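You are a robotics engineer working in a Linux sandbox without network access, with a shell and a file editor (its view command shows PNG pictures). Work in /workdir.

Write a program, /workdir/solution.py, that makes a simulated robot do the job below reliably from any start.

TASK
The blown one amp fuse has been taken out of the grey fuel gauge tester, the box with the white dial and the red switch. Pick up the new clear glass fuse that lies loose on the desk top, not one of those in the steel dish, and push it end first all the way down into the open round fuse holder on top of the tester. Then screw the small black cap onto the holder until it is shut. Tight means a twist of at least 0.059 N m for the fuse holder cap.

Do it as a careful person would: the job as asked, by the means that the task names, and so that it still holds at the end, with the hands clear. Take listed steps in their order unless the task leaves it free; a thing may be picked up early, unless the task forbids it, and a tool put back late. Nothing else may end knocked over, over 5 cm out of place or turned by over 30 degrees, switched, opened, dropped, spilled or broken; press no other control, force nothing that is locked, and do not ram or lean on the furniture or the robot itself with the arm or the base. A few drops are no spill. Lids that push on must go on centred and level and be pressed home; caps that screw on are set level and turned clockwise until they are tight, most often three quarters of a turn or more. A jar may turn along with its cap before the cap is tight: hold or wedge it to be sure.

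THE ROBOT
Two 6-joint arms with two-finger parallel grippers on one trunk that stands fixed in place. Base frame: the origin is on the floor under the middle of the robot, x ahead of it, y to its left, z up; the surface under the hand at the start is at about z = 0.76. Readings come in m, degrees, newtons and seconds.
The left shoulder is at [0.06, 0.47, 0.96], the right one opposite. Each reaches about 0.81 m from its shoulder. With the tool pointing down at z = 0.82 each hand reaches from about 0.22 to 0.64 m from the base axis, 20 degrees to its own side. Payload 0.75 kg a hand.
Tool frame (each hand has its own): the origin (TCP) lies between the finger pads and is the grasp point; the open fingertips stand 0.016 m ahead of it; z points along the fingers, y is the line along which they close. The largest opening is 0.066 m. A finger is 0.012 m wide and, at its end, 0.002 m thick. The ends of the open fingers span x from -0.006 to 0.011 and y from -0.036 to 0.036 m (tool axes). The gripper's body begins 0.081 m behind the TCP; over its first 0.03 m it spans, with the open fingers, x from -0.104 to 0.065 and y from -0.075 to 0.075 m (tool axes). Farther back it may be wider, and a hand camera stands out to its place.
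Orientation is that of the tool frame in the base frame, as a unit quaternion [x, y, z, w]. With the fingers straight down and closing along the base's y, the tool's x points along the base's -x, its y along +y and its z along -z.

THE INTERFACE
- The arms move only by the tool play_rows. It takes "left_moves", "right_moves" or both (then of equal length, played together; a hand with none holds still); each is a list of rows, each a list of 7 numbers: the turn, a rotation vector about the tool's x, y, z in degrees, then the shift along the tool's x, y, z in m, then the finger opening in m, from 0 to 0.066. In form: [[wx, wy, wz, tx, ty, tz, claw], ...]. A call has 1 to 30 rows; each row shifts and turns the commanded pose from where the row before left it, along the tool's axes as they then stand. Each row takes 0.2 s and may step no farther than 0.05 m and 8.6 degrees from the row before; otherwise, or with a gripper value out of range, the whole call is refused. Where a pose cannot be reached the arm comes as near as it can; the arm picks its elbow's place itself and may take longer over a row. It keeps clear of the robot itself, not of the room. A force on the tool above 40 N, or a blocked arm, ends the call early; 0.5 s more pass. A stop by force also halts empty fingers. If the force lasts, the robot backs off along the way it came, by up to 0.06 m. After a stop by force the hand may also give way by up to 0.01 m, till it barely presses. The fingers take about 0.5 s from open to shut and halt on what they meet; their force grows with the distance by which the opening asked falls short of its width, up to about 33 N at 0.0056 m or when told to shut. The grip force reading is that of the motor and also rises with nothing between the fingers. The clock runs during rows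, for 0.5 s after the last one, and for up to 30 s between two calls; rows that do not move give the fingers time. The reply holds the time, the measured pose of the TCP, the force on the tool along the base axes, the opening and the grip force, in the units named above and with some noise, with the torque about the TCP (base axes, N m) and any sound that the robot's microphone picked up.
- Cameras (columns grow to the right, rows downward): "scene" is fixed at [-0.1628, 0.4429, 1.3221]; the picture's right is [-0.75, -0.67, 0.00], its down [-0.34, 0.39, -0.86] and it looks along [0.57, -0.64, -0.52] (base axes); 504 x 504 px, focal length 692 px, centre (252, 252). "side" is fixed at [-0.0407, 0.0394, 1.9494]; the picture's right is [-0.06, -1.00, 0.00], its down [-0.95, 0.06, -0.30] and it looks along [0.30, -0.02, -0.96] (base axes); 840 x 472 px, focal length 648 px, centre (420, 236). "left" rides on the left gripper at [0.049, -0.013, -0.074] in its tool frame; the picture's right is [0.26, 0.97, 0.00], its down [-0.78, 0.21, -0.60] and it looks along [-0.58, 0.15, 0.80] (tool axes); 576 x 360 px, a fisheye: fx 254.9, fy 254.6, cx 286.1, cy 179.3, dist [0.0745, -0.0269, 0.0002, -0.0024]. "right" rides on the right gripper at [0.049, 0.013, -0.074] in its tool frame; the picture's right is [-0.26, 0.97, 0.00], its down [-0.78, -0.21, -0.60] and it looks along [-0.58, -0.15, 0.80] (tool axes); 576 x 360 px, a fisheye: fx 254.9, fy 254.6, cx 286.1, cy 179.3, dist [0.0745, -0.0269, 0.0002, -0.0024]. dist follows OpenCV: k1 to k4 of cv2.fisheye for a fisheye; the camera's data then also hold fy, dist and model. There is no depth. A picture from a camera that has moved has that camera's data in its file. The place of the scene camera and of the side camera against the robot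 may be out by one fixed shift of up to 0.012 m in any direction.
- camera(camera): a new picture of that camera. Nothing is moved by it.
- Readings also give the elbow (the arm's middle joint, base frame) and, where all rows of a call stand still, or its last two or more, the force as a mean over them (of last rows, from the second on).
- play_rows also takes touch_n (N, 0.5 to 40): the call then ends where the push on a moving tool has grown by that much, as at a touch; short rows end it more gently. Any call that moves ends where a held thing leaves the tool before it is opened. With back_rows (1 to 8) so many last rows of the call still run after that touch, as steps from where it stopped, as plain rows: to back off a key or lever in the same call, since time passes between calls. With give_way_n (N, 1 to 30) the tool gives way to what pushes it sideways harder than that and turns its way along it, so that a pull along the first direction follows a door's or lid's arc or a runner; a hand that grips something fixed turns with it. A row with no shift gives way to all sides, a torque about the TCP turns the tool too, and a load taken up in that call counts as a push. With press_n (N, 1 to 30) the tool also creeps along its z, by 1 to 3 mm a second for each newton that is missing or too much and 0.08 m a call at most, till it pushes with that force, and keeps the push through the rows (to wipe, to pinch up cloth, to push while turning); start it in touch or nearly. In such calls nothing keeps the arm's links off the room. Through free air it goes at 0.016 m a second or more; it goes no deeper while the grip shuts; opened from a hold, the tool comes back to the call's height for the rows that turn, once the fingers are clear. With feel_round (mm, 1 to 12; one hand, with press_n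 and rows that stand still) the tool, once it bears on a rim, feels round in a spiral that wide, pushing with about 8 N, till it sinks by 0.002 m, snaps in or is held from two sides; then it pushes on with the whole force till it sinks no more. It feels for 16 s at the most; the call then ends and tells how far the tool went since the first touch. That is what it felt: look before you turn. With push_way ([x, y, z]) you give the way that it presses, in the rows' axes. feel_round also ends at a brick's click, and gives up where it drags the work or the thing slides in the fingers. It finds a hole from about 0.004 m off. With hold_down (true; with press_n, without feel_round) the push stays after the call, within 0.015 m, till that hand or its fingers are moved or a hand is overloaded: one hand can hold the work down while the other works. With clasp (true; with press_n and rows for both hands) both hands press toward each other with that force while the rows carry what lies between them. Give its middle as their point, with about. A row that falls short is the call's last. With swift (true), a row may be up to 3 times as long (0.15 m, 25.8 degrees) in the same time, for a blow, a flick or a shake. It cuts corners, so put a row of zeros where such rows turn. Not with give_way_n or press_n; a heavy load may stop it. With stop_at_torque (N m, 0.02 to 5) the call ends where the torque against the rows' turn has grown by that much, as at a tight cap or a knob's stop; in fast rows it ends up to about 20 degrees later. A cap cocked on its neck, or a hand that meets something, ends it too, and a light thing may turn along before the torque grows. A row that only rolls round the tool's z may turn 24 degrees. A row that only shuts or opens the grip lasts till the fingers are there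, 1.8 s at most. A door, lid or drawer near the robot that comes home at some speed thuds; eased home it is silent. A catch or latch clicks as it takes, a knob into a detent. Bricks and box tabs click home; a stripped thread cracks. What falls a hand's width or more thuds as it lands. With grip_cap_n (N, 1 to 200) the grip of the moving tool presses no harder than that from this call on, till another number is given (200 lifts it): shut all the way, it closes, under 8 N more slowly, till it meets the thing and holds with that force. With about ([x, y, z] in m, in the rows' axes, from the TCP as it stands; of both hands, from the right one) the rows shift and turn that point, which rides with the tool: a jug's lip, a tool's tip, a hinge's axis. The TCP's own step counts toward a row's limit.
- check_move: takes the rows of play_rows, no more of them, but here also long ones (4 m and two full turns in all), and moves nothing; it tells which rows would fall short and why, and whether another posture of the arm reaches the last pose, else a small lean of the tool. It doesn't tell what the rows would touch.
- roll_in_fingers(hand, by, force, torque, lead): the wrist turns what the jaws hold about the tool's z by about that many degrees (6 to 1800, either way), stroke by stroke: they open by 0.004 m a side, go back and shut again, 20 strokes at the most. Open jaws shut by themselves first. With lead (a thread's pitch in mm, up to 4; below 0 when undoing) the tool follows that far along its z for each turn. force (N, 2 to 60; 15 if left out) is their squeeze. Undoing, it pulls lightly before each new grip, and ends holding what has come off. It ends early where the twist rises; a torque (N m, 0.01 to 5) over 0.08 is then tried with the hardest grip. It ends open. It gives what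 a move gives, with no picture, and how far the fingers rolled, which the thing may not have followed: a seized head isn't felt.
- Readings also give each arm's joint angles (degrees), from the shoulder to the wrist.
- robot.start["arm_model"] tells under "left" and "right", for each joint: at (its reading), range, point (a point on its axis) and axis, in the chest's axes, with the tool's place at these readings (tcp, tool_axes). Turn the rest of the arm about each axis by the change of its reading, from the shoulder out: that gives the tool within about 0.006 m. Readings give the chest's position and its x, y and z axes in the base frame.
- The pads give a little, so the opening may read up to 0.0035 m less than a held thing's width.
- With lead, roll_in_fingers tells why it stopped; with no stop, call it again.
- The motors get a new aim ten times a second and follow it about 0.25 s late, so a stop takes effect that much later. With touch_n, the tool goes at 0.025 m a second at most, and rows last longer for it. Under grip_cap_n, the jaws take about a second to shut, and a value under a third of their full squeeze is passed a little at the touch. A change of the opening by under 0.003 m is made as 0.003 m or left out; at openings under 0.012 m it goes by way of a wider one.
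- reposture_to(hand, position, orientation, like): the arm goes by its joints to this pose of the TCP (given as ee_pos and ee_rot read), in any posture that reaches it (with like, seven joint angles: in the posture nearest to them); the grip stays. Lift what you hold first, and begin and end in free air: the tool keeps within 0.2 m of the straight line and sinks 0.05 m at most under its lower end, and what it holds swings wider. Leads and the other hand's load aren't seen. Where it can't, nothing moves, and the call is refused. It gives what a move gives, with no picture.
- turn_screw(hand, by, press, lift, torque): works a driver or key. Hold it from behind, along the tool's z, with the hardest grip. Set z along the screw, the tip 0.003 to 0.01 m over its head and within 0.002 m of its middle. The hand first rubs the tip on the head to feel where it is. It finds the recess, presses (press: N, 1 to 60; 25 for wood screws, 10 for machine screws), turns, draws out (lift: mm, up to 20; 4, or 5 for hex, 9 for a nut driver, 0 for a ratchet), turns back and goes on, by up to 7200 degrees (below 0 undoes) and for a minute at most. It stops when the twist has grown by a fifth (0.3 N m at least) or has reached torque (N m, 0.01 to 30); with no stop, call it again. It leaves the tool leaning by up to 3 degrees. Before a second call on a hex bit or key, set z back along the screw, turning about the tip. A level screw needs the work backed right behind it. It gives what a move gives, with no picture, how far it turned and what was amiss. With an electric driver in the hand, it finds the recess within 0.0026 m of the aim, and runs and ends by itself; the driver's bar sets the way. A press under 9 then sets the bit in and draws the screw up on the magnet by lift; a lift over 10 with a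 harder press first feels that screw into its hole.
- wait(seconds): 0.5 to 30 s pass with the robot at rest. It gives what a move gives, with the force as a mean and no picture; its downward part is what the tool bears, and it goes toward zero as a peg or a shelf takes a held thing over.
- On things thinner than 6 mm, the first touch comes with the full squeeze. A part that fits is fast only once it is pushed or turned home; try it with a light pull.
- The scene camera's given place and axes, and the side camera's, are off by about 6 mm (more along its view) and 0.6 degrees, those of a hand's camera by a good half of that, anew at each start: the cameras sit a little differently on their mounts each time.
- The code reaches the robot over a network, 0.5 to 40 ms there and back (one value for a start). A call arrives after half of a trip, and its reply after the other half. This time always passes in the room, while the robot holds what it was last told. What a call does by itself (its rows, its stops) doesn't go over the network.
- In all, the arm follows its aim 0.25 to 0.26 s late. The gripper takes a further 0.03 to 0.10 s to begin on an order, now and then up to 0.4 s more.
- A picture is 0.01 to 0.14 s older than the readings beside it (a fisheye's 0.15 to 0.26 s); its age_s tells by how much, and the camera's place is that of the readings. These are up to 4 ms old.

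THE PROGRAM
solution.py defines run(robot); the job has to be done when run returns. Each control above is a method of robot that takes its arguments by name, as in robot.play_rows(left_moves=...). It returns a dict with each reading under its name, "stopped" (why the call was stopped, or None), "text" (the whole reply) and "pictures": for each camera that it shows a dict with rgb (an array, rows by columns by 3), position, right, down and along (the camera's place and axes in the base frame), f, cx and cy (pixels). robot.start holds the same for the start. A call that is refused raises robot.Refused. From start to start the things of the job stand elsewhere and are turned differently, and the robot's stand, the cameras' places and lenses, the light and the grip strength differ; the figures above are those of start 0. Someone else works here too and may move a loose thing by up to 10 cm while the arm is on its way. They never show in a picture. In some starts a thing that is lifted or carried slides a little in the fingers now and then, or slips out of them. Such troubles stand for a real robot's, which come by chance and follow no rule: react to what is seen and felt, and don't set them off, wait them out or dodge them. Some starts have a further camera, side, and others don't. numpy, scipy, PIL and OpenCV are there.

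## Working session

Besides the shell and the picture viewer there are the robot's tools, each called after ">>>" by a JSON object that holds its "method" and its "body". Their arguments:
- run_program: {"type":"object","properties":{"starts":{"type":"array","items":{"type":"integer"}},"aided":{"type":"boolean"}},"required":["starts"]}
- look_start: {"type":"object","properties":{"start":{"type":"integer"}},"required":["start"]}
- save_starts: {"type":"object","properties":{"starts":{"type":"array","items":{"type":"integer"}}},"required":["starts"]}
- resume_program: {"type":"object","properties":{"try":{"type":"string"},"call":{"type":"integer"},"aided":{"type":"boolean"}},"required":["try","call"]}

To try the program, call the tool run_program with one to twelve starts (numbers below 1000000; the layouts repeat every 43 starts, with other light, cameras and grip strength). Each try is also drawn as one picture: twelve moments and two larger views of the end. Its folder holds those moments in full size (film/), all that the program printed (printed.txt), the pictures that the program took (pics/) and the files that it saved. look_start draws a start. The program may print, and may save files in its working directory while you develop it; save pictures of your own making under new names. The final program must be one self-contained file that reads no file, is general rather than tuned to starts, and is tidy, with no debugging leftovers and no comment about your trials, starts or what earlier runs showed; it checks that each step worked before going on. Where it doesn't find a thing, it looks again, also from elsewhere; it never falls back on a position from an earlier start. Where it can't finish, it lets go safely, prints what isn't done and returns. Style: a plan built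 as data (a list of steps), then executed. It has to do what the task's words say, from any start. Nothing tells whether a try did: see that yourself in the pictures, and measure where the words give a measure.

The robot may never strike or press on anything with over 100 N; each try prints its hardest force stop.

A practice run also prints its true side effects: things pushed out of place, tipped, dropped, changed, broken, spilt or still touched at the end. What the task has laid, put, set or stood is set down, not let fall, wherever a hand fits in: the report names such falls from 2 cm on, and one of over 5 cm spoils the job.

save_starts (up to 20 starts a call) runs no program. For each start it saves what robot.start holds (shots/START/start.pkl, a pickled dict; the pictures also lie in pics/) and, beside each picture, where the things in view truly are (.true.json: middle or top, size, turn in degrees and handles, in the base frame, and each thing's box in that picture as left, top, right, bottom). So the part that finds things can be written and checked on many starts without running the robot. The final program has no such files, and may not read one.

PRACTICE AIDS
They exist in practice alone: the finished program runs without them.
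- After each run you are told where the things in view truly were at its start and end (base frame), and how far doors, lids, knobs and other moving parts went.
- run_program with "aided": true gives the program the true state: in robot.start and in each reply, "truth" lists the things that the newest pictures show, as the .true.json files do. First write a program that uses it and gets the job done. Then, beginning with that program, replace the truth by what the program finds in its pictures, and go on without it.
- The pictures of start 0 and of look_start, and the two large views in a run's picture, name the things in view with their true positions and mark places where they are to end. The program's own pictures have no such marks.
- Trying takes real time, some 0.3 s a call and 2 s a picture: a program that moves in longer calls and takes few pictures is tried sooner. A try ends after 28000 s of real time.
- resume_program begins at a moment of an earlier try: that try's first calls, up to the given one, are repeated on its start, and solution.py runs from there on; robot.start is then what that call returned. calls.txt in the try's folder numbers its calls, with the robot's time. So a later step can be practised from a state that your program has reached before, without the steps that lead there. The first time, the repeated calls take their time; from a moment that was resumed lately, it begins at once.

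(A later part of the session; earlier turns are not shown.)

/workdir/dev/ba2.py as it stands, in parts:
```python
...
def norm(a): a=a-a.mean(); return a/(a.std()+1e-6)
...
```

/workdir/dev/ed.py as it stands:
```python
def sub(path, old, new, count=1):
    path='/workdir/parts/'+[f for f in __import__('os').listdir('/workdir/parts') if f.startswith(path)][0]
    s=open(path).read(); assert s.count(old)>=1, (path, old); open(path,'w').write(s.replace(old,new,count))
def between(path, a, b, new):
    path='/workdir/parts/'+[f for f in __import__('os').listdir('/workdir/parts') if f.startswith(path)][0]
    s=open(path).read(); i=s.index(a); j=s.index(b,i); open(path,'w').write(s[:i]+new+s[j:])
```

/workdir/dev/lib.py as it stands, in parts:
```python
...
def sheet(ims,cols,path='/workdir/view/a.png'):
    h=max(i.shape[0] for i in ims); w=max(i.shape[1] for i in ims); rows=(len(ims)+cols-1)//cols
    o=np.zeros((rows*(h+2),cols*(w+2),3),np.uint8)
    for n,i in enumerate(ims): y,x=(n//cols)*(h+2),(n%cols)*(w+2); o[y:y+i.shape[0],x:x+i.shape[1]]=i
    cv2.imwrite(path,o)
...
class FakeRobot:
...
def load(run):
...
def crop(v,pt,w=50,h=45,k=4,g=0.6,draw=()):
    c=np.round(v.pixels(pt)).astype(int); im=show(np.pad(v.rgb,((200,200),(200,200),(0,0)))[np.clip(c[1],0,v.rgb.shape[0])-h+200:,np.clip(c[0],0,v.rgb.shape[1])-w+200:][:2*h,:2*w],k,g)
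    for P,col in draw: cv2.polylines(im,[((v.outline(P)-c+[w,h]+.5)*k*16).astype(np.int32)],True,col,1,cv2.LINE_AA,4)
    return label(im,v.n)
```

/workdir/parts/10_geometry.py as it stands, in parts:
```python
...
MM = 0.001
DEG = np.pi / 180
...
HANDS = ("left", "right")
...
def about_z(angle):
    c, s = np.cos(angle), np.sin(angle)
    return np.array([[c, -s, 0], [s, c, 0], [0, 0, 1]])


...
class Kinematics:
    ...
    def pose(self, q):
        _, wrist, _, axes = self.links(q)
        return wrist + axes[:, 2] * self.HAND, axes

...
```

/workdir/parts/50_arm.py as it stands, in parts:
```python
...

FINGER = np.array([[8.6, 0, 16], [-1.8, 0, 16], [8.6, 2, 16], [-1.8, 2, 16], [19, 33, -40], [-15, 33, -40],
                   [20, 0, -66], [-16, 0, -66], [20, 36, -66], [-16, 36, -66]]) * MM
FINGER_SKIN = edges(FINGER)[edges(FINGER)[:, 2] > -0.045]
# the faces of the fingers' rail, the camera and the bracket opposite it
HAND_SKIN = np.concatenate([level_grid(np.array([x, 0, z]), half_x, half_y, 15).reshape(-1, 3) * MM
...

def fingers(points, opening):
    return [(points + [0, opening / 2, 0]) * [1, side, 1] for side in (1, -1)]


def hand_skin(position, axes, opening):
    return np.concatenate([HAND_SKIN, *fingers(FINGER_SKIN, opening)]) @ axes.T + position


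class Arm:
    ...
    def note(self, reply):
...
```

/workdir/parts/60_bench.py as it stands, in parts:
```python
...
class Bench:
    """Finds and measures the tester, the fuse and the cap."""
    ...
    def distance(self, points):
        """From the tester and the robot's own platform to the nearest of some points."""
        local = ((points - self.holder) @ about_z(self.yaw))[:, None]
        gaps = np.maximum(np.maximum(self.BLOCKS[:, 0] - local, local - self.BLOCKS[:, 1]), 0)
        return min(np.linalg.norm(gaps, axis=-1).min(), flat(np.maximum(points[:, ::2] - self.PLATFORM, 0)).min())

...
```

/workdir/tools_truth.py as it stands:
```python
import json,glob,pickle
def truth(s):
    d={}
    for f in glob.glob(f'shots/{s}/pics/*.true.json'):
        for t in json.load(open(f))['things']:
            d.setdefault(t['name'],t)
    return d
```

```bash
cd /workdir && cat parts/30_panel.py; cat dev/moved.py dev/logger.py dev/lib.py dev/tr.py dev/build.sh; cat runs/032_start43/printed.txt | head -50; ls runs/032_start43
```

```text
# ---------------------------------------------------------------- the tester

class Panel:
    """A drawing of the tester's top. Its table is in mm from the fuse holder, with x away from the dial."""

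    STEP = 0.25 * MM
    MIDDLE = np.array([-51.0, 18.0, 0.0]) * MM
    GLYPHS = {"F": "00 06 46,03 33", "E": "40 00 06 46,03 43", "L": "06 00 40", "U": "06 01 10 30 41 46",
              "S": "01 10 30 41 42 04 05 16 36 45", "N": "00 06 40 46", "O": "01 05 16 36 45 41 30 10 01",
              "D": "00 06 26 44 42 20 00", "R": "00 06 36 45 44 33 03,23 40", "A": "00 26 40,12 32",
              "1": "05 26 20,00 40", "2": "05 16 36 45 44 00 40", "/": "00 46"}
    # text, grey, bottom and top, left and right of each letter
    LABELS = [("FUSE1A", 215, (-18.8, -15.0), (-9.7, -7.0, -5.8, -2.7, -1.4, 2.0, 3.4, 6.3, 9.4, 12.1, 13.0, 16.6)),
              ("ONOFF", 215, (-18.5, -14.8), (-54.8, -51.1, -49.7, -46.5, -41.1, -37.5, -36.1, -32.6, -32.0, -29.0)),
              ("SENDER", 215, (46.3, 49.8),
               (-49.7, -46.8, -45.5, -42.7, -41.4, -38.7, -37.2, -34.0, -32.7, -29.9, -28.6, -25.7)),
              ("FUEL", 70, (-1.4, 1.8), (-96.5, -94.3, -93.1, -90.4, -89.0, -86.7, -85.0, -83.1)),
              ("1/2", 70, (26.5, 29.5), (-92.6, -90.8, -89.8, -89.3, -88.3, -86.5)),
              ("F", 50, (19.0, 23.6), (-76.9, -73.7)),
              ("E", 50, (19.2, 23.6), (-105.4, -102.1))]
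    DISCS = [((-89.6, 18.8), 31, 60), ((-89.6, 18.8), 28, 210), ((-90, 9.3), 2.9, 50), ((-40.8, 24.2), 3, 35),
             ((0, 0), 9, 50), ((0, 0), 4.2, 20)]
    TICKS = [(-89.5, 34.2, -89.4, 38.1), (-78.8, 32.0, -77.3, 35.4), (-70.4, 25.1, -67.4, 27.6),
             (-100.0, 32.0, -101.5, 35.5), (-90.0, 9.3, -111.5, 28.0)]
    # x, y, z, half width and half height of the marks that are tracked
    MARKS = np.array([(-6.5, -17, 0, 5.5, 4.5), (2.5, -17, 0, 5, 4.5), (13, -17, 0, 5.5, 4.5), (-50.5, -16.5, 0, 6.5, 4.5),
                      (-35, -16.5, 0, 8, 4.5), (-45.5, 48, 0, 7, 4.5), (-32, 48, 0, 7, 4.5), (-90, 0, 0.2, 9, 4),
                      (-89.5, 28, 0.2, 5.5, 4), (-75.5, 21.5, 0.2, 4, 4.5), (-89.5, 36, 0.2, 3, 4),
                      (-78, 33.5, 0.2, 3.5, 4), (-100.75, 33.5, 0.2, 3.5, 4), (-90, 9.25, 2, 4.5, 4.5)]) * MM

    def __init__(self):
        self.corner = level_grid(self.MIDDLE, 0.095, 0.095, self.STEP)[0, 0, :2]
        self.image = np.full((761, 761, 3), (135, 80, 40), np.uint8)
        cv2.rectangle(self.image, *self.cells((-124.5, -23), (22.5, 59.5)), (85, 85, 80), -1, cv2.LINE_AA, 4)
        cv2.rectangle(self.image, *self.cells((-21.5, 29.5), (7.5, 50)), (25, 25, 25), -1, cv2.LINE_AA, 4)
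        cv2.rectangle(self.image, *self.cells((-50.7, -6.4), (-30.5, 6.2)), (170, 40, 30), -1, cv2.LINE_AA, 4)
        for middle, radius, grey in self.DISCS:
            cv2.circle(self.image, *self.cells(middle), round(16 * radius * MM / self.STEP), (grey,) * 3, -1, cv2.LINE_AA, 4)
        for tick in self.TICKS:
            self.stroke([tick[:2], tick[2:]], 50)
        for text, grey, (bottom, top), edges in self.LABELS:
            for letter, left, right in zip(text, edges[::2], edges[1::2]):
                for line in self.GLYPHS[letter].split(","):
                    self.stroke([(left + (right - left) * int(x) / 4, bottom + (top - bottom) * int(y) / 6)
                                 for x, y in line.split()], grey)
        self.image = self.image.astype(np.float32)
        soft = blurred(self.image[..., 1], 2.0)
        self.patches = [self.sample(level_grid(m[:3], m[3], m[4], self.STEP), soft) for m in self.MARKS]

    def cells(self, *points):
        return [tuple(int(v) for v in np.round(16 * (np.array(p) * MM - self.corner) / self.STEP)) for p in points]

    def stroke(self, points, grey):
        cv2.polylines(self.image, [np.array(self.cells(*points), np.int32)], False, (grey,) * 3, 2, cv2.LINE_AA, 4)

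    def sample(self, points, image):
        return cv2.remap(image, ((points[..., :2] - self.corner) / self.STEP).astype(np.float32), None,
                         cv2.INTER_LINEAR, borderMode=cv2.BORDER_REPLICATE)

    @staticmethod
    def pattern(colours, shown, step):
        """Local contrast of brightness and of redness, which hardly depends on the light."""
        logs = np.log(colours + 15)
        both = np.dstack([logs[..., 1], 1.5 * (logs[..., 0] - logs[..., 1])])
        weight = shown[..., None].astype(np.float32)
        around = blurred(both * weight, 0.008 / step) / (blurred(weight, 0.008 / step)[..., None] + 1e-3)
        return np.clip(both - around, -0.5, 0.5) * weight

    def search(self, view, middle, reach, yaws, step):
        """The best match of the whole panel with its middle near a point: score, holder's place and yaw."""
        colours, shown = view.sample(level_grid(at_height(middle, PANEL_Z), reach + 0.086, reach + 0.086, step / 2))
        colours, shown = blurred(colours, 0.8)[::2, ::2], shown[::2, ::2]
        seen, drawing = self.pattern(colours, shown, step), blurred(self.image, 0.5 * step / self.STEP)
        energy, offsets, best = (seen ** 2).sum(-1), level_grid(0, 0.086, 0.086, step), (0.0, None, None)
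        for yaw in yaws:
            local = offsets @ about_z(yaw)
            inside = ((np.abs(local[..., 0]) < 0.075) & (np.abs(local[..., 1]) < 0.042)).astype(np.float32)
            wanted = self.pattern(self.sample(local + self.MIDDLE, drawing), inside > 0, step)
            power = (wanted ** 2).sum()
            score, offset = summit(cv2.matchTemplate(seen, wanted, cv2.TM_CCORR)
                                   / np.sqrt(power * (cv2.matchTemplate(energy, inside, cv2.TM_CCORR) + 0.1 * power)))
            if score > best[0]:
                best = score, at_height(middle, PANEL_Z) + np.r_[offset * step, 0] - about_z(yaw) @ self.MIDDLE, yaw
        return best

    def match(self, view, holder, axes, slack):
        """The marks that are found within slack of where they should be: their panel points and pixels."""
        green, points, pixels = np.ascontiguousarray(view.rgb[..., 1]), [], []
        for mark, patch in zip(self.MARKS, self.patches):
            window, shown = view.sample(level_grid(mark[:3], mark[3] + slack, mark[4] + slack, self.STEP) @ axes.T + holder, green)
            score, offset = summit(cv2.matchTemplate(window, patch, cv2.TM_CCOEFF_NORMED))
            x, y = np.round(offset + slack / self.STEP).astype(int)
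            if score > 0.68 and shown[y:y + patch.shape[0], x:x + patch.shape[1]].all():
                points.append(mark[:3])
                pixels.append(view.pixels(axes @ (mark[:3] + np.r_[offset * self.STEP, 0]) + holder))
        return np.reshape(points, (-1, 3)), np.reshape(pixels, (-1, 2))

    def follow(self, view, holder, yaw, doubt):
        """Locks onto the marks from a rough guess. Returns the holder's place, the panel's axes, points and pixels."""
        spread = np.r_[[doubt] * 3, [4 * doubt] * 3]

        def placed(x):
            axes = turn(x[3:]) @ about_z(yaw)
            return holder + x[:3] + (about_z(yaw) - axes) @ self.MIDDLE, axes

        def errors(x):
            place, axes = placed(x)
            return view.pixels(points @ axes.T + place) - pixels

        x = np.zeros(6)
        for slack, noise in ((4 * MM, 1.0), (2 * MM, 0.4), (1 * MM, 0.2)):
            points, pixels = self.match(view, *placed(x), slack)
            x = fit(lambda x: errors(x) / noise, spread, x)
        good = flat(errors(x)) < 0.7
        return *placed(x), points[good], pixels[good]




# ---- dev only: corrupts the beliefs once each, as if the things had been moved
_rng=np.random.default_rng(); _done=set()
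def _away(b,p):
    for _ in range(200):
        q=p+_rng.uniform(0.06,0.1)*heading(_rng.uniform(0,7))
        if b.distance(q[None])>0.05 and b.room_at(q)>0.03 and flat(q-b.working.model.shoulder)<0.58: return q
    return p
_confirm=Bench.confirm
def _confirm2(s,arm,thing):
    ok=_confirm(s,arm,thing)
    if ok and thing.name not in _done:
        _done.add(thing.name); q=_away(s,thing.middle); print('MOVE',thing.name,(q-thing.middle).round(3)); thing.middle=q
    return ok
Bench.confirm=_confirm2
_mate=Job.mate
def _mate2(s):
    key='tester'+s.hold.thing.name
    if key not in _done:
        _done.add(key); d=_rng.uniform(0.04,0.1)*heading(_rng.uniform(0,7)); y=_rng.uniform(-25,25)*DEG
        old=s.bench.holder,s.bench.yaw; s.bench.holder=s.bench.holder+d; s.bench.yaw+=y
        if s.planner.fitting(s.hold.arm,s.hold.thing,s.hold.middle,s.hold.lean()).merit<0.1: s.bench.holder,s.bench.yaw=old
        else: print('MOVE tester',d.round(3),round(y/DEG))
    _mate(s)
Job.mate=_mate2


# ---- dev harness
import pickle, time, sys, traceback
np.set_printoptions(precision=4, suppress=True, linewidth=170)
LOG=[]; ARMS={}; BENCH=[]
class Logger:
    def __init__(s, robot): s.r=robot; s.start=robot.start; s.Refused=robot.Refused; s.n=globals().get('RES',{}).get('n',0)
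    def __getattr__(s, name):
        def call(**kw):
            rep=getattr(s.r,name)(**kw); s.n+=1
            f=sys._getframe(1); names=[]
            while f and len(names)<7: names.append(f.f_code.co_name); f=f.f_back
            LOG.append(dict(n=s.n,call=name,kw=kw,rep=rep,who=names,arms={h:(a.joints.copy(),a.aim.copy(),a.faults.copy(),a.mount,a.opening) for h,a in ARMS.items()},extra={k:np.copy(getattr(BENCH[0],k)) for k in ('holder','yaw')} if BENCH else None))
            return rep
        return call
_init=Arm.__init__
def _init2(s,robot,hand): _init(s,robot,hand); ARMS[hand]=s
Arm.__init__=_init2
_binit=Bench.__init__
def _binit2(s,*a): _binit(s,*a); BENCH.append(s)
Bench.__init__=_binit2
def note(tag,**kw): LOG.append(dict(n=-1,call='note',tag=tag,**kw))
_run=run
def run(robot):
    lg=Logger(robot)
    try: _run(lg)
    except Exception: traceback.print_exc(file=sys.stdout)
    finally: pickle.dump(dict(start=lg.start,log=LOG),open('log.pkl','wb'))
import pickle,time,glob,sys,json
exec(''.join(open(f).read() for f in sorted(glob.glob('/workdir/parts/[1-8]*.py'))))
np.set_printoptions(precision=2,suppress=True,linewidth=170)
sys.path.insert(0,'/workdir')
from tools_truth import truth
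def start(s): return pickle.load(open(f'/workdir/shots/{s}/start.pkl','rb'))
def show(im,k=1,g=1.0):
    im=np.asarray(im,np.float32)
    if im.ndim==2: im=np.dstack([im]*3)
    im=(255*(np.clip(im,0,255)/255)**g).astype(np.uint8)[...,::-1]
    return np.ascontiguousarray(cv2.resize(im,None,fx=k,fy=k,interpolation=cv2.INTER_CUBIC) if k!=1 else im)
def sheet(ims,cols,path='/workdir/view/a.png'):
    h=max(i.shape[0] for i in ims); w=max(i.shape[1] for i in ims); rows=(len(ims)+cols-1)//cols
    o=np.zeros((rows*(h+2),cols*(w+2),3),np.uint8)
    for n,i in enumerate(ims): y,x=(n//cols)*(h+2),(n%cols)*(w+2); o[y:y+i.shape[0],x:x+i.shape[1]]=i
    cv2.imwrite(path,o)
def label(im,t): cv2.putText(im,str(t),(2,11),0,0.4,(0,255,255),1); return im
class FakeRobot:
    def __init__(s,start): s.start=start
def load(run):
    D=pickle.load(open(glob.glob(f'/workdir/runs/{run}*/log.pkl')[0],'rb')); fr=FakeRobot(D['start']); A={h:Arm(fr,h) for h in HANDS}; V=[]
    for e in D['log']:
        if e['call']=='camera':
            c=e['kw']['camera']; v=View(e['rep']['pictures'][c]); v.n=e['n']; v.cam=c; v.who=e['who']; v.truth={t['name']:t for t in e['rep'].get('truth',[])}
            if c in HANDS:
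                a=A[c]; a.joints,a.aim,a.faults,a.mount,a.opening=e['arms'][c]
                v.position,v.axes=a.camera(a.joints,a.faults); v.tool=a.pose(); v.opening=a.opening; v.joints=a.joints; v.faults=a.faults
                for finger in fingers(FINGER,a.opening): v.hide(finger@v.tool[1].T+v.tool[0],2)
            V.append(v)
    return D,V,A
def crop(v,pt,w=50,h=45,k=4,g=0.6,draw=()):
    c=np.round(v.pixels(pt)).astype(int); im=show(np.pad(v.rgb,((200,200),(200,200),(0,0)))[np.clip(c[1],0,v.rgb.shape[0])-h+200:,np.clip(c[0],0,v.rgb.shape[1])-w+200:][:2*h,:2*w],k,g)
    for P,col in draw: cv2.polylines(im,[((v.outline(P)-c+[w,h]+.5)*k*16).astype(np.int32)],True,col,1,cv2.LINE_AA,4)
    return label(im,v.n)
# tr.py RUN hand n0 n1 : true pose rel. holder, lead, joints lead, force
exec(open('dev/lib.py').read())
D,V,A=load(sys.argv[1]); h=sys.argv[2]; a=A[h]; n0,n1=int(sys.argv[3]),int(sys.argv[4])
for e in D['log']:
    if n0<=e['n']<=n1 and e['call']!='camera':
        a.joints,a.aim,a.faults,a.mount,a.opening=e['arms'][h]; a.note(e['rep']); r=e['rep']; p,ax=a.pose(); q=a.pose(a.aim)[0]
        pt=np.array(eval(sys.argv[5]))*MM if len(sys.argv)>5 else np.zeros(3)
        print(e['n'],'/'.join(w for w in e['who'][1:4]),len(e['kw'].get(h+'_moves',[])),'at',((p+ax@pt-e['extra']['holder'])/MM).round(1),'aim',((q-p)/MM).round(1),'dq',((a.aim-a.joints)/DEG).round(1),'F',r[h+'_contact_force'],'o',round(r[h+'_opening']/MM,1),'STOP' if r['stopped'] else '')
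#!/bin/sh
# build.sh experiment.py : parts + experiment + logger
cd /workdir; cat parts/[1-8]*.py "$1" dev/logger.py > solution.py; python3 -m py_compile solution.py
MOVE fuse [ 0.053 -0.083  0.   ]
route fuse [ 0.4267 -0.1497  0.7632] 0.59 right -1 45 None
not under the hand
route fuse [ 0.3733 -0.0662  0.7632] 1.05 right 269 0 [ 0.2735 -0.1098  0.7632]
route fuse [ 0.2771 -0.1017  0.7632] 0.76 left 256 45 None
trouble, trying to put the fuse into the holder: the fingers missed the fuse
route fuse [ 0.2772 -0.102   0.7632] 0.8 left 257 45 None
trouble, trying to put the fuse into the holder: the fingers missed the fuse
route fuse [ 0.2767 -0.1019  0.7632] 0.79 left 256 45 None
trouble, trying to put the fuse into the holder: the fingers missed the fuse
route fuse [ 0.2769 -0.1015  0.7632] 0.74 left 257 45 None
trouble, trying to put the fuse into the holder: the fingers missed the fuse
route fuse [ 0.2771 -0.1019  0.7632] 0.8 left 257 45 None
trouble, trying to put the fuse into the holder: the fingers missed the fuse
route fuse [ 0.2772 -0.1017  0.7632] 0.76 left 257 45 None
trouble, trying to put the fuse into the holder: the fingers missed the fuse
route fuse [ 0.2769 -0.1019  0.7632] 0.8 left 256 45 None
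trouble, trying to put the fuse into the holder: the fingers missed the fuse
route fuse [ 0.277  -0.1018  0.7632] 0.8 left 257 45 None
trouble, trying to put the fuse into the holder: the fingers missed the fuse
not done: put the fuse into the holder
not done: push the fuse all the way down
not done: see how the fuse stands
not done: put the cap over the fuse
not done: set the cap on the holder
not done: screw the cap tight
not done: draw the hands back
calls.txt
film
film.png
log.pkl
pics
printed.txt
solution.py
```

```bash
cd /workdir && python3 - <<'E'
exec(open('dev/lib.py').read())
D,V,A=load('032_start43')
for e in D['log']:
    if e['call']=='play_rows' and 'grip' in e['who'][:3] and 'pick' in e['who']: print(e['n'],list(e['kw']),e['who'][:4])
E
```

```text
112 ['right_moves'] ['play', 'grip', 'pick', 'fetch']
204 ['left_moves'] ['play', 'grip', 'pick', 'fetch']
230 ['left_moves'] ['play', 'grip', 'pick', 'fetch']
256 ['left_moves'] ['play', 'grip', 'pick', 'fetch']
282 ['left_moves'] ['play', 'grip', 'pick', 'fetch']
308 ['left_moves'] ['play', 'grip', 'pick', 'fetch']
333 ['left_moves'] ['play', 'grip', 'pick', 'fetch']
358 ['left_moves'] ['play', 'grip', 'pick', 'fetch']
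383 ['left_moves'] ['play', 'grip', 'pick', 'fetch']
```

View /workdir/runs/032_start43/film.png

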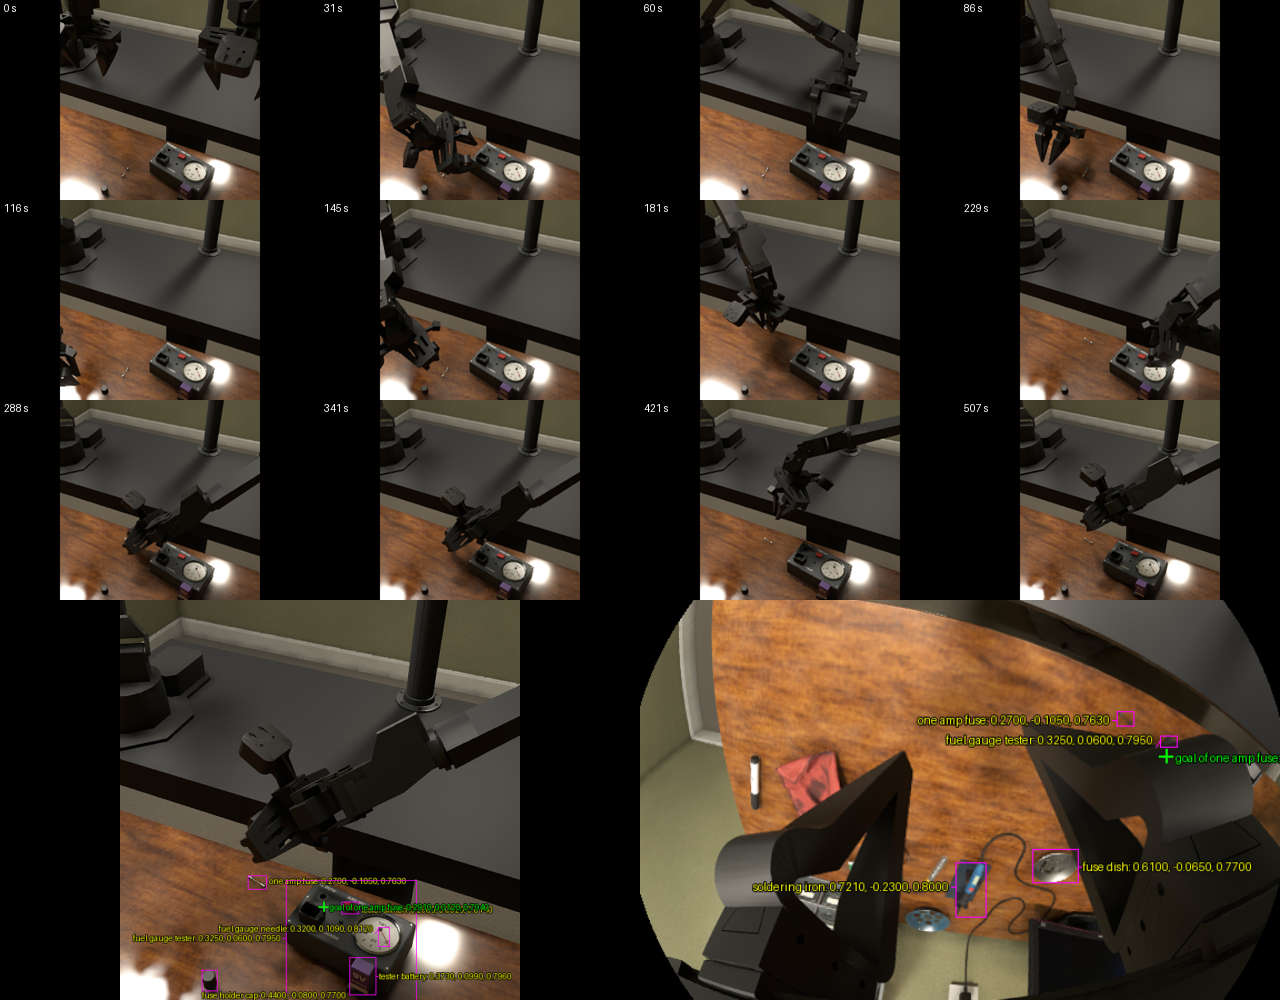

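```bash
cd /workdir && python3 dev/tr.py 032_start43 left 186 206 "(8.6,0,16)" | cut -c1-200; python3 - <<'E'
exec(open('dev/lib.py').read())
D,V,A=load('032_start43')
a=A['left']
for e in D['log']:
    if e['n'] in(203,229,382):
        a.joints,a.aim,a.faults,a.mount,a.opening=e['arms']['left']; a.note(e['rep']); p,ax=a.pose()
        b=Bench(FakeRobot(D['start'])); b.holder,b.yaw=e['extra']['holder'],float(e['extra']['yaw'])
        sk=hand_skin(p,ax,a.opening); print(p*1000,b.holder*1000,b.yaw/DEG,b.distance(sk)*1000,a.joints/DEG)
        loc=(sk-b.holder)@about_z(b.yaw)
        g=np.linalg.norm(np.maximum(np.maximum(b.BLOCKS[:,0]-loc[:,None],loc[:,None]-b.BLOCKS[:,1]),0),axis=-1); i,j=np.unravel_index(g.argmin(),g.shape); print(j,loc[i]*1000,(sk[i]-p)@ax*1000)
        print('bracket',((np.array([[-.104,-.03,-.081],[-.104,0,-.081],[-.104,.03,-.081],[-.13,0,-.12]])@ax.T+p-b.holder)@about_z(b.yaw))*1000)
E
```

```text
187 follow/sweep/travel 11 at [ -95.3 -115.9   70.5] aim [88.9 18.9 -1.3] dq [ 22.4 -14.6  18.4 -41.  -32.1  91. ] F [1.8, 24.4, -0.7] o 66.1 
188 views_of/confirm/_confirm2 0 at [ -95.4 -116.1   70.7] aim [-2.6 -1.2 -0.7] dq [-0.2  0.1 -0.2 -0.2 -0.1 -0.1] F [2.2, 20.5, 1.6] o 66.1 
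190 follow/sweep/travel 5 at [-76.3 -79.2  57.5] aim [-23.9 -46.6  12.3] dq [ -4.7  19.5 -39.  -13.1  34.7  -5.4] F [-0.2, -16.5, -5.3] o 66.1 
191 views_of/confirm/_confirm2 0 at [-76.8 -78.6  57.6] aim [-0.4 -2.  12.2] dq [ 0.1 -1.6  0.1 -0.6 -0.5  0.5] F [-1.3, -17.7, -4.7] o 66.1 
193 follow/sweep/travel 19 at [ -15.5 -125.7   59.6] aim [-77.9  48.7  -1.9] dq [-28.6  -8.4  16.  109.3   4.5   3.4] F [-9.0, 14.6, 3.1] o 20.6 
194 follow/glide/approach 6 at [ -11.3 -130.6  -12.4] aim [-2.8  2.3 71.4] dq [ -0.1  -7.9  -1.   10.9   5.2 -13.1] F [-2.0, 3.0, 5.7] o 20.6 
195 pick/fetch/insert_fuse 0 at [ -11.2 -130.6  -12.8] aim [-0.9  0.7 -4.5] dq [-0.   0.4  0.3 -1.  -0.3  0.7] F [-1.2, 2.7, 4.9] o 20.6 
197 follow/glide/lower 4 at [ -12.3 -129.1  -23.7] aim [ 0.1 -0.7  6.3] dq [-0.  -0.7  0.1  0.6  0.1 -1.4] F [1.8, -4.2, 4.5] o 20.6 
198 follow/shift/lower 1 at [ -12.8 -128.7  -26.7] aim [-2.4  1.5 -3.3] dq [-0.2  0.   0.4  0.1 -0.2 -0.4] F [2.9, -2.9, 4.8] o 20.6 
199 follow/shift/lower 1 at [ -12.9 -128.5  -28.9] aim [-3.1  1.7 -4.5] dq [-0.2  0.1  0.5 -0.  -0.3 -0.3] F [3.2, -2.2, 5.0] o 20.6 
200 follow/shift/lower 1 at [ -12.6 -129.1  -28.8] aim [-4.   2.5 -7.6] dq [-0.3  0.4  0.6 -0.2 -0.4  0.1] F [-2.7, 4.3, 11.6] o 20.6 
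201 follow/shift/lower 1 at [ -12.3 -129.3  -29. ] aim [ -4.8   2.8 -10.1] dq [-0.3  0.7  0.7 -0.8 -0.4  0.8] F [2.0, 0.9, 11.5] o 20.6 
202 follow/shift/lower 1 at [ -11.4 -129.7  -28.7] aim [ -6.3   3.5 -13.3] dq [-0.4  1.   0.7 -0.7 -0.3  1.1] F [5.1, -4.0, 12.9] o 20.6 
203 follow/shift/lower 1 at [ -11.  -130.4  -28.1] aim [ -7.5   4.6 -16.5] dq [-0.4  1.2  0.8 -0.6 -0.2  1.2] F [5.8, -4.1, 15.6] o 20.6 
204 grip/pick/fetch 2 at [ -10.9 -130.7  -27.9] aim [ -8.8   5.5 -19.5] dq [-0.5  1.4  1.  -1.  -0.3  1.7] F [5.3, -3.4, 14.6] o 0.0 
205 grip/let_go/recover 2 at [ -10.6 -130.8  -27.7] aim [ -9.1   5.6 -19.7] dq [-0.5  1.5  1.  -0.7 -0.2  1.6] F [5.6, -3.8, 14.9] o 15.0 
206 follow/glide/lift 3 at [ -12.3 -129.6  -24. ] aim [ -7.3   4.5 -23.5] dq [-0.3  2.2  0.7 -2.5 -0.3  2.3] F [8.4, -14.2, -9.8] o 15.0 
[283.71 -88.7  800.23] [293.62  36.19 811.08] 258.236342265116 6.838517962547943 [-58.7   45.63  83.73 -68.51  32.6   94.7 ]
0 [ 29.84 -13.03 -10.77] [ 65. -30. -68.]
bracket [[137.54 -15.14 120.1 ]
 [137.93  14.85 120.26]
 [138.32  44.85 120.43]
 [127.82  14.73 166.03]]
[283.79 -91.19 801.01] [293.62  36.19 811.08] 258.236342265116 9.572367946452616 [-58.83  45.78  83.5  -69.35  32.31  94.67]
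0 [ 32.57 -13.45 -10.63] [ 65. -30. -68.]
bracket [[139.22 -13.85 121.12]
 [139.29  16.15 121.15]
 [139.35  46.15 121.19]
 [128.81  16.12 166.84]]
[282.97 -91.27 801.91] [293.62  36.19 811.08] 258.236342265116 9.6190288772482 [-58.88  45.73  83.22 -68.3   32.71  93.8 ]
0 [ 32.62 -13.62  -9.24] [ 65. -30. -68.]
bracket [[139.9  -14.52 121.99]
 [140.16  15.48 121.98]
 [140.43  45.47 121.97]
 [129.9   15.58 167.72]]
```

```bash
cd /workdir && cat dev/ed.py && cat runs/032_start69/printed.txt runs/032_start51/printed.txt | cut -c1-160 | head -70; cat dev/y5.py
```

```text
def sub(path, old, new, count=1):
    path='/workdir/parts/'+[f for f in __import__('os').listdir('/workdir/parts') if f.startswith(path)][0]
    s=open(path).read(); assert s.count(old)>=1, (path, old); open(path,'w').write(s.replace(old,new,count))
def between(path, a, b, new):
    path='/workdir/parts/'+[f for f in __import__('os').listdir('/workdir/parts') if f.startswith(path)][0]
    s=open(path).read(); i=s.index(a); j=s.index(b,i); open(path,'w').write(s[:i]+new+s[j:])
MOVE fuse [ 0.051 -0.069  0.   ]
route fuse [0.3805 0.1778 0.7632] 0.96 left 43 45 None
not under the hand
route fuse [0.3298 0.247  0.7632] 0.92 left 313 0 [0.337  0.2215 0.7632]
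route fuse [0.3392 0.22   0.7632] 0.99 left 74 45 None
held 0.71 [ 0.1  0.4 21.9]
MOVE tester [-0.083 -0.048  0.   ] -7
not tracked
trouble, trying to put the fuse into the holder: the tester has been moved
landed [0. 0. 0.] [ 0.9 -1.   0.3]
landed [-0.2  0.2  0. ] [ 1.3 -0.8  0.6]
landed [-0.2  0.2  0. ] [-1.   0.4  0.4]
landed [0.2 0.2 0. ] [-0.5  0.5  0.6]
landed [0.5 0.2 0. ] [1.1 0.2 0.1]
landed [-0.5 -0.8  0. ] [ 0.7 -1.2  0.1]
landed [-0.8 -0.8  0. ] [-1.1 -0.1  0.1]
landed [-1.8  1.5  0. ] [-3.   2.8  0.2]
trouble, trying to put the fuse into the holder: the fuse does not go in
route fuse [0.3404 0.2192 0.7632] 0.99 left 74 45 None
held 0.77 [ 0.4  0.  22.4]
landed [0. 0. 0.] [ 1.6 -0.3 -0.3]
landed [-0.2  0.   0. ] [ 0.6 -0.1 -7.5]
fuse top 0.98 [ 0.5 -0.4]
press [16.7 16.8] 3 27.8
fuse top 0.99 [ 1.5 -1.2]
MOVE cap [0.075 0.023 0.   ]
route cap [0.4694 0.3044 0.77  ] 0.9 left 30 15 None
not under the hand
route cap [0.3937 0.2813 0.77  ] 0.9 left 90 15 None
held 0.76 [ 3.9 -0.1 13.1]
MOVE tester [0.062 0.063 0.   ] 6
not tracked
trouble, trying to put the cap over the fuse: the tester has been moved
press [14.5 14.5] 1 14.1
landed [0. 0. 0.] [ 1.6 -1.4 -1.5]
fuse top 0.89 [ 1.2 -1.6]
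landed [0. 0. 0.] [-0.   0.5 -7.1]
press [8.9 1.9] 6 17.2
twists 38 0.14 [0.2  0.2  0.2  0.24 0.25 0.25 0.38] [ 0.6 -0.6  9.2]
MOVE fuse [-0.024 -0.06   0.   ]
route fuse [ 0.3572 -0.1307  0.7632] 0.63 right -1 45 None
not under the hand
route fuse [ 0.3798 -0.0698  0.7632] 1.04 right 269 0 [ 0.3292 -0.0678  0.7632]
route fuse [ 0.3179 -0.0593  0.7632] 0.99 right 332 0 [ 0.3337 -0.0764  0.7632]
route fuse [ 0.3282 -0.0684  0.7632] 0.8 left 331 45 None
route fuse [ 0.3171 -0.0596  0.7632] 0.99 right 332 0 [ 0.3335 -0.0766  0.7632]
route fuse [ 0.3289 -0.0686  0.7632] 0.8 left 330 45 None
route fuse [ 0.3171 -0.0594  0.7632] 0.99 right 331 0 [ 0.3337 -0.0765  0.7632]
route fuse [ 0.329  -0.0685  0.7632] 0.81 left 330 45 None
route fuse [ 0.3171 -0.0594  0.7632] 0.99 right 331 0 [ 0.3337 -0.0767  0.7632]
route fuse [ 0.3289 -0.0686  0.7632] 0.81 left 331 45 None
route fuse [ 0.3169 -0.0594  0.7632] 0.99 right 331 0 [ 0.3335 -0.0764  0.7632]
route fuse [ 0.3287 -0.0685  0.7632] 0.81 left 330 45 None
trouble, trying to put the fuse into the holder: the fuse cannot be reached
route fuse [ 0.3165 -0.0593  0.7632] 0.99 right 331 0 [ 0.3334 -0.0766  0.7632]
route fuse [ 0.3288 -0.0684  0.7632] 0.81 left 331 45 None
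route fuse [ 0.317  -0.0592  0.7632] 0.99 right 331 0 [ 0.3336 -0.0765  0.7632]
route fuse [ 0.3285 -0.0685  0.7632] 0.81 left 331 45 None
route fuse [ 0.3165 -0.0594  0.7632] 0.99 right 331 0 [ 0.3336 -0.0766  0.7632]
route fuse [ 0.3289 -0.0686  0.7632] 0.8 left 331 45 None
route fuse [ 0.3168 -0.0594  0.7632] 0.99 right 331 0 [ 0.3336 -0.0765  0.7632]
route fuse [ 0.3289 -0.0682  0.7632] 0.81 left 331 45 None
route fuse [ 0.3169 -0.0597  0.7632] 0.99 right 331 0 [ 0.3336 -0.0767  0.7632]
route fuse [ 0.3287 -0.0685  0.7632] 0.81 left 331 45 None
route fuse [ 0.3167 -0.0592  0.7632] 0.99 right 330 0 [ 0.3336 -0.0765  0.7632]
route fuse [ 0.3288 -0.0685  0.7632] 0.8 left 331 45 None
trouble, trying to put the fuse into the holder: the fuse cannot be reached
route fuse [ 0.3168 -0.0592  0.7632] 0.99 right 331 0 [ 0.3336 -0.0766  0.7632]
route fuse [ 0.3287 -0.0685  0.7632] 0.81 left 330 45 None
route fuse [ 0.3168 -0.0595  0.7632] 0.99 right 332 0 [ 0.3336 -0.0766  0.7632]
exec(open('dev/lib.py').read())
for s in map(int,sys.argv[1:]):
    S=start(s); j=Job(FakeRobot(S)); b=j.bench; fixed=[v for v in b.views if v.fisheye is None]; b.map_desk(fixed); T=truth(s)
    b.holder=at_height(T['tester fuse holder']['top'],PANEL_Z); b.yaw=T['tester fuse holder']['yaw']*DEG
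    b.fuse.middle=np.array(T['one amp fuse']['centre']); b.fuse.axis=heading((T['one amp fuse']['yaw']+90)*DEG); b.cap.middle=np.array(T['fuse holder cap']['centre']); b.cap.axis=-UP
    out=f'{s:2d}'
    for th in (b.fuse,b.cap):
        t=time.time(); g,l=j.planner.route(th); out+=f' | {th.name} {g.arm.hand[0]} m{g.merit:.2f} yaw{g.yaw/DEG:4.0f} lean{g.lean/DEG:3.0f}'
        if l:
            d=j.planner.delivery(th,l[0],about_z(l[1]-g.yaw)@th.axis,{}); out+=f' -> ({l[0][0]:.2f},{l[0][1]:.2f}) yaw{l[1]/DEG:4.0f} {d.arm.hand[0]} m{d.merit:.2f} yaw{d.yaw/DEG:4.0f} lean{d.lean/DEG:3.0f}'
        out+=f' {time.time()-t:.0f}s'
    u=j.planner.upright(); print(out,f'| up {u.arm.hand[0]} m{u.merit:.2f} lean{u.lean/DEG:.0f} stroke{len(j.stroke(u))*5}')
```

```bash
cd /workdir && python3 - <<'E'
exec(open('dev/lib.py').read())
D,V,A=load('032_start69')
ims=[]
for v in V:
    if v.cam in HANDS and ('hover' in v.who or 'pick' in v.who) and 'insert_fuse' in v.who:
        p,ax=v.tool; t=v.truth.get('one amp fuse',{}); h=v.truth.get('tester fuse holder',{})
        e=[e for e in D['log'] if e['n']==v.n][0]
        print(v.n,v.who[1],(p*1000).round(1),'holder',(e['extra']['holder']*1000).round(1),round(float(e['extra']['yaw'])/DEG,1),'tilt',t.get('tilt'),'ax',(ax[:,2]).round(2),(v.joints/DEG).round(0))
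        ims.append(crop(v,p+ax@np.array([0,0,0.022]),60,50,2))
sheet(ims,5)
E
```

```text
51 pick [371.  169.1 811.2] holder [321.4 306.3 809.8] 43.4 tilt 90 ax [ 0.52  0.49 -0.7 ] [ -63.   38.   96.   50.   68. -133.]
149 pick [336.7 201.8 813.5] holder [321.4 306.3 809.8] 43.4 tilt 90 ax [ 0.2   0.68 -0.7 ] [ -60.   40.   90.   35.   82. -147.]
168 pick [336.8 204.4 777.7] holder [321.4 306.3 809.8] 43.4 tilt 90 ax [ 0.2   0.69 -0.69] [ -60.   45.   89.   35.   80. -148.]
176 hover [248.5 248.6 883.4] holder [238.4 258.4 809.8] 36.3 tilt 0 ax [-0.49  0.49 -0.72] [-48.  26. 100.   1.  96.  -3.]
183 hover [337.7 295.  884.2] holder [321.2 304.8 810.1] 43.2 tilt 1 ax [-0.59  0.34 -0.73] [-32.  31.  90.   2. 100.  -2.]
207 hover [335.9 297.6 883. ] holder [320.8 306.8 810. ] 43.5 tilt 1 ax [-0.6   0.34 -0.73] [-31.  31.  91.   2. 100.  -1.]
232 hover [334.9 297.9 884.2] holder [320.5 306.9 809.8] 43.5 tilt 0 ax [-0.6   0.35 -0.72] [-31.  31.  91.   2. 100.  -1.]
258 hover [334.4 298.3 884. ] holder [320.4 307.  809.8] 43.5 tilt 2 ax [-0.59  0.34 -0.73] [-31.  31.  91.   2.  99.  -2.]
284 hover [334.3 299.1 883.2] holder [320.2 307.  809.6] 43.6 tilt 2 ax [-0.6   0.35 -0.72] [-31.  31.  91.   2. 100.  -2.]
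310 hover [335.3 296.8 884.9] holder [320.2 307.2 809.8] 43.6 tilt 5 ax [-0.6   0.34 -0.73] [-31.  31.  90.   2. 100.  -1.]
336 hover [335.2 297.7 884.5] holder [320.4 306.6 810.1] 43.5 tilt 5 ax [-0.6   0.35 -0.72] [-31.  31.  91.   2. 100.  -2.]
361 hover [333.5 299.2 882.8] holder [320.5 307.2 809.9] 43.5 tilt 6 ax [-0.6   0.35 -0.72] [-31.  31.  91.   2.  99.  -2.]
426 pick [337.2 205.3 813.3] holder [320.5 306.9 810. ] 43.4 tilt 90 ax [ 0.19  0.69 -0.7 ] [ -59.   40.   90.   35.   83. -147.]
444 pick [338.3 203.4 777.6] holder [320.5 306.9 810. ] 43.4 tilt 90 ax [ 0.19  0.69 -0.69] [ -59.   46.   89.   35.   80. -148.]
452 hover [333.  299.5 884.4] holder [320.5 306.9 810. ] 43.4 tilt 1 ax [-0.6   0.35 -0.72] [-31.  31.  91.   2. 100.  -1.]
477 hover [335.9 298.1 884.4] holder [320.6 306.8 809.9] 43.5 tilt 1 ax [-0.59  0.35 -0.72] [-32.  31.  90.   3. 100.  -2.]
```

View /workdir/view/a.png

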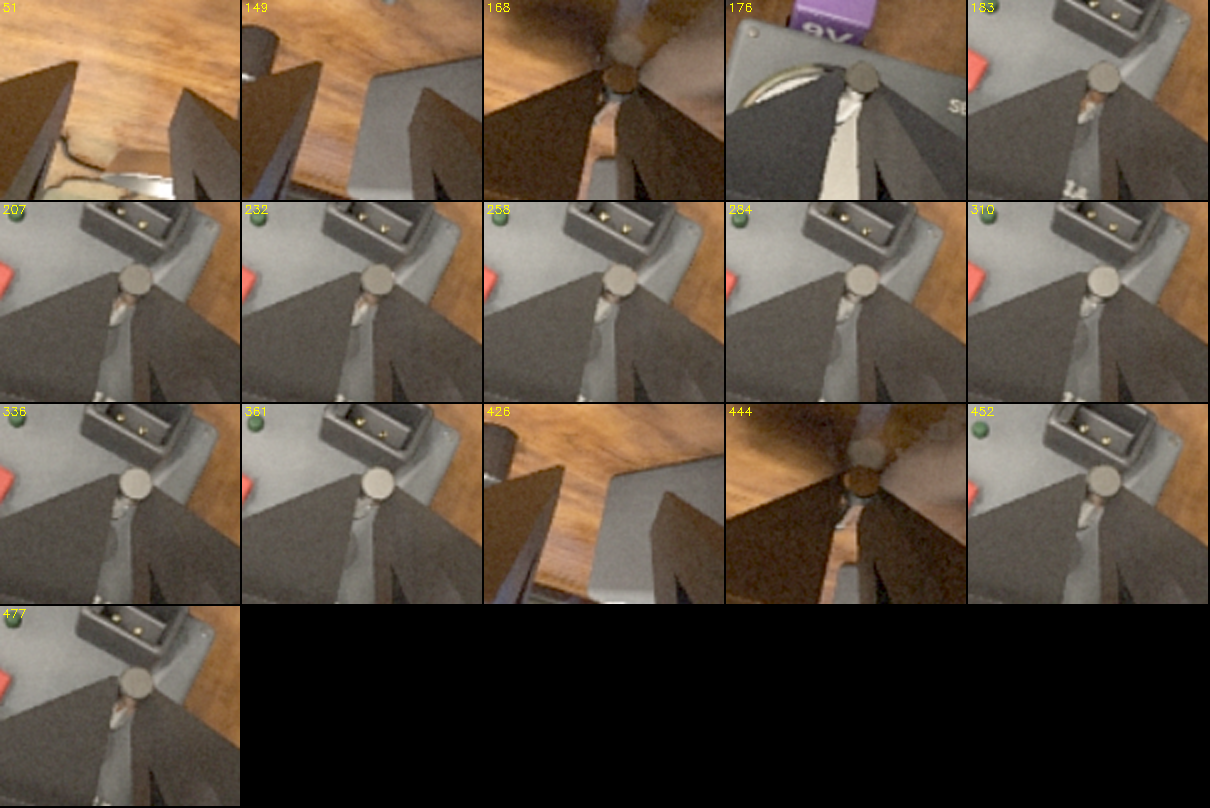

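```bash
cd /workdir && cp -r parts /tmp/parts_032 && python3 - <<'E'
exec(open('dev/ed.py').read())
between('50','# the faces of the fingers','def fingers(','''# the fingers' rail, the camera and the bracket opposite it, as blocks between two corners
HAND_SKIN = np.concatenate([shell(low, high) for low, high in (
    ((-30, -75, -111), (30, 75, -81)), ((35, -30, -120), (65, 30, -68)),
    ((-104, -30, -111), (-44, 30, -81)), ((-130, -30, -135), (-115, 30, -120)))]) * MM


''')
sub('50','''FINGER = np.array(''','''def shell(low, high):
    """Points on the faces of a block, 6 apart or less."""
    points = np.array(list(product(*[np.linspace(a, b, (b - a + 11) // 6) for a, b in zip(low, high)])))
    return points[((points == low) | (points == high)).any(1)]


FINGER = np.array(''')
E
python3 - <<'E'
exec(open('/workdir/dev/lib.py').read())
print(len(HAND_SKIN),len(FINGER_SKIN))
E
```

```text
1766 86
```

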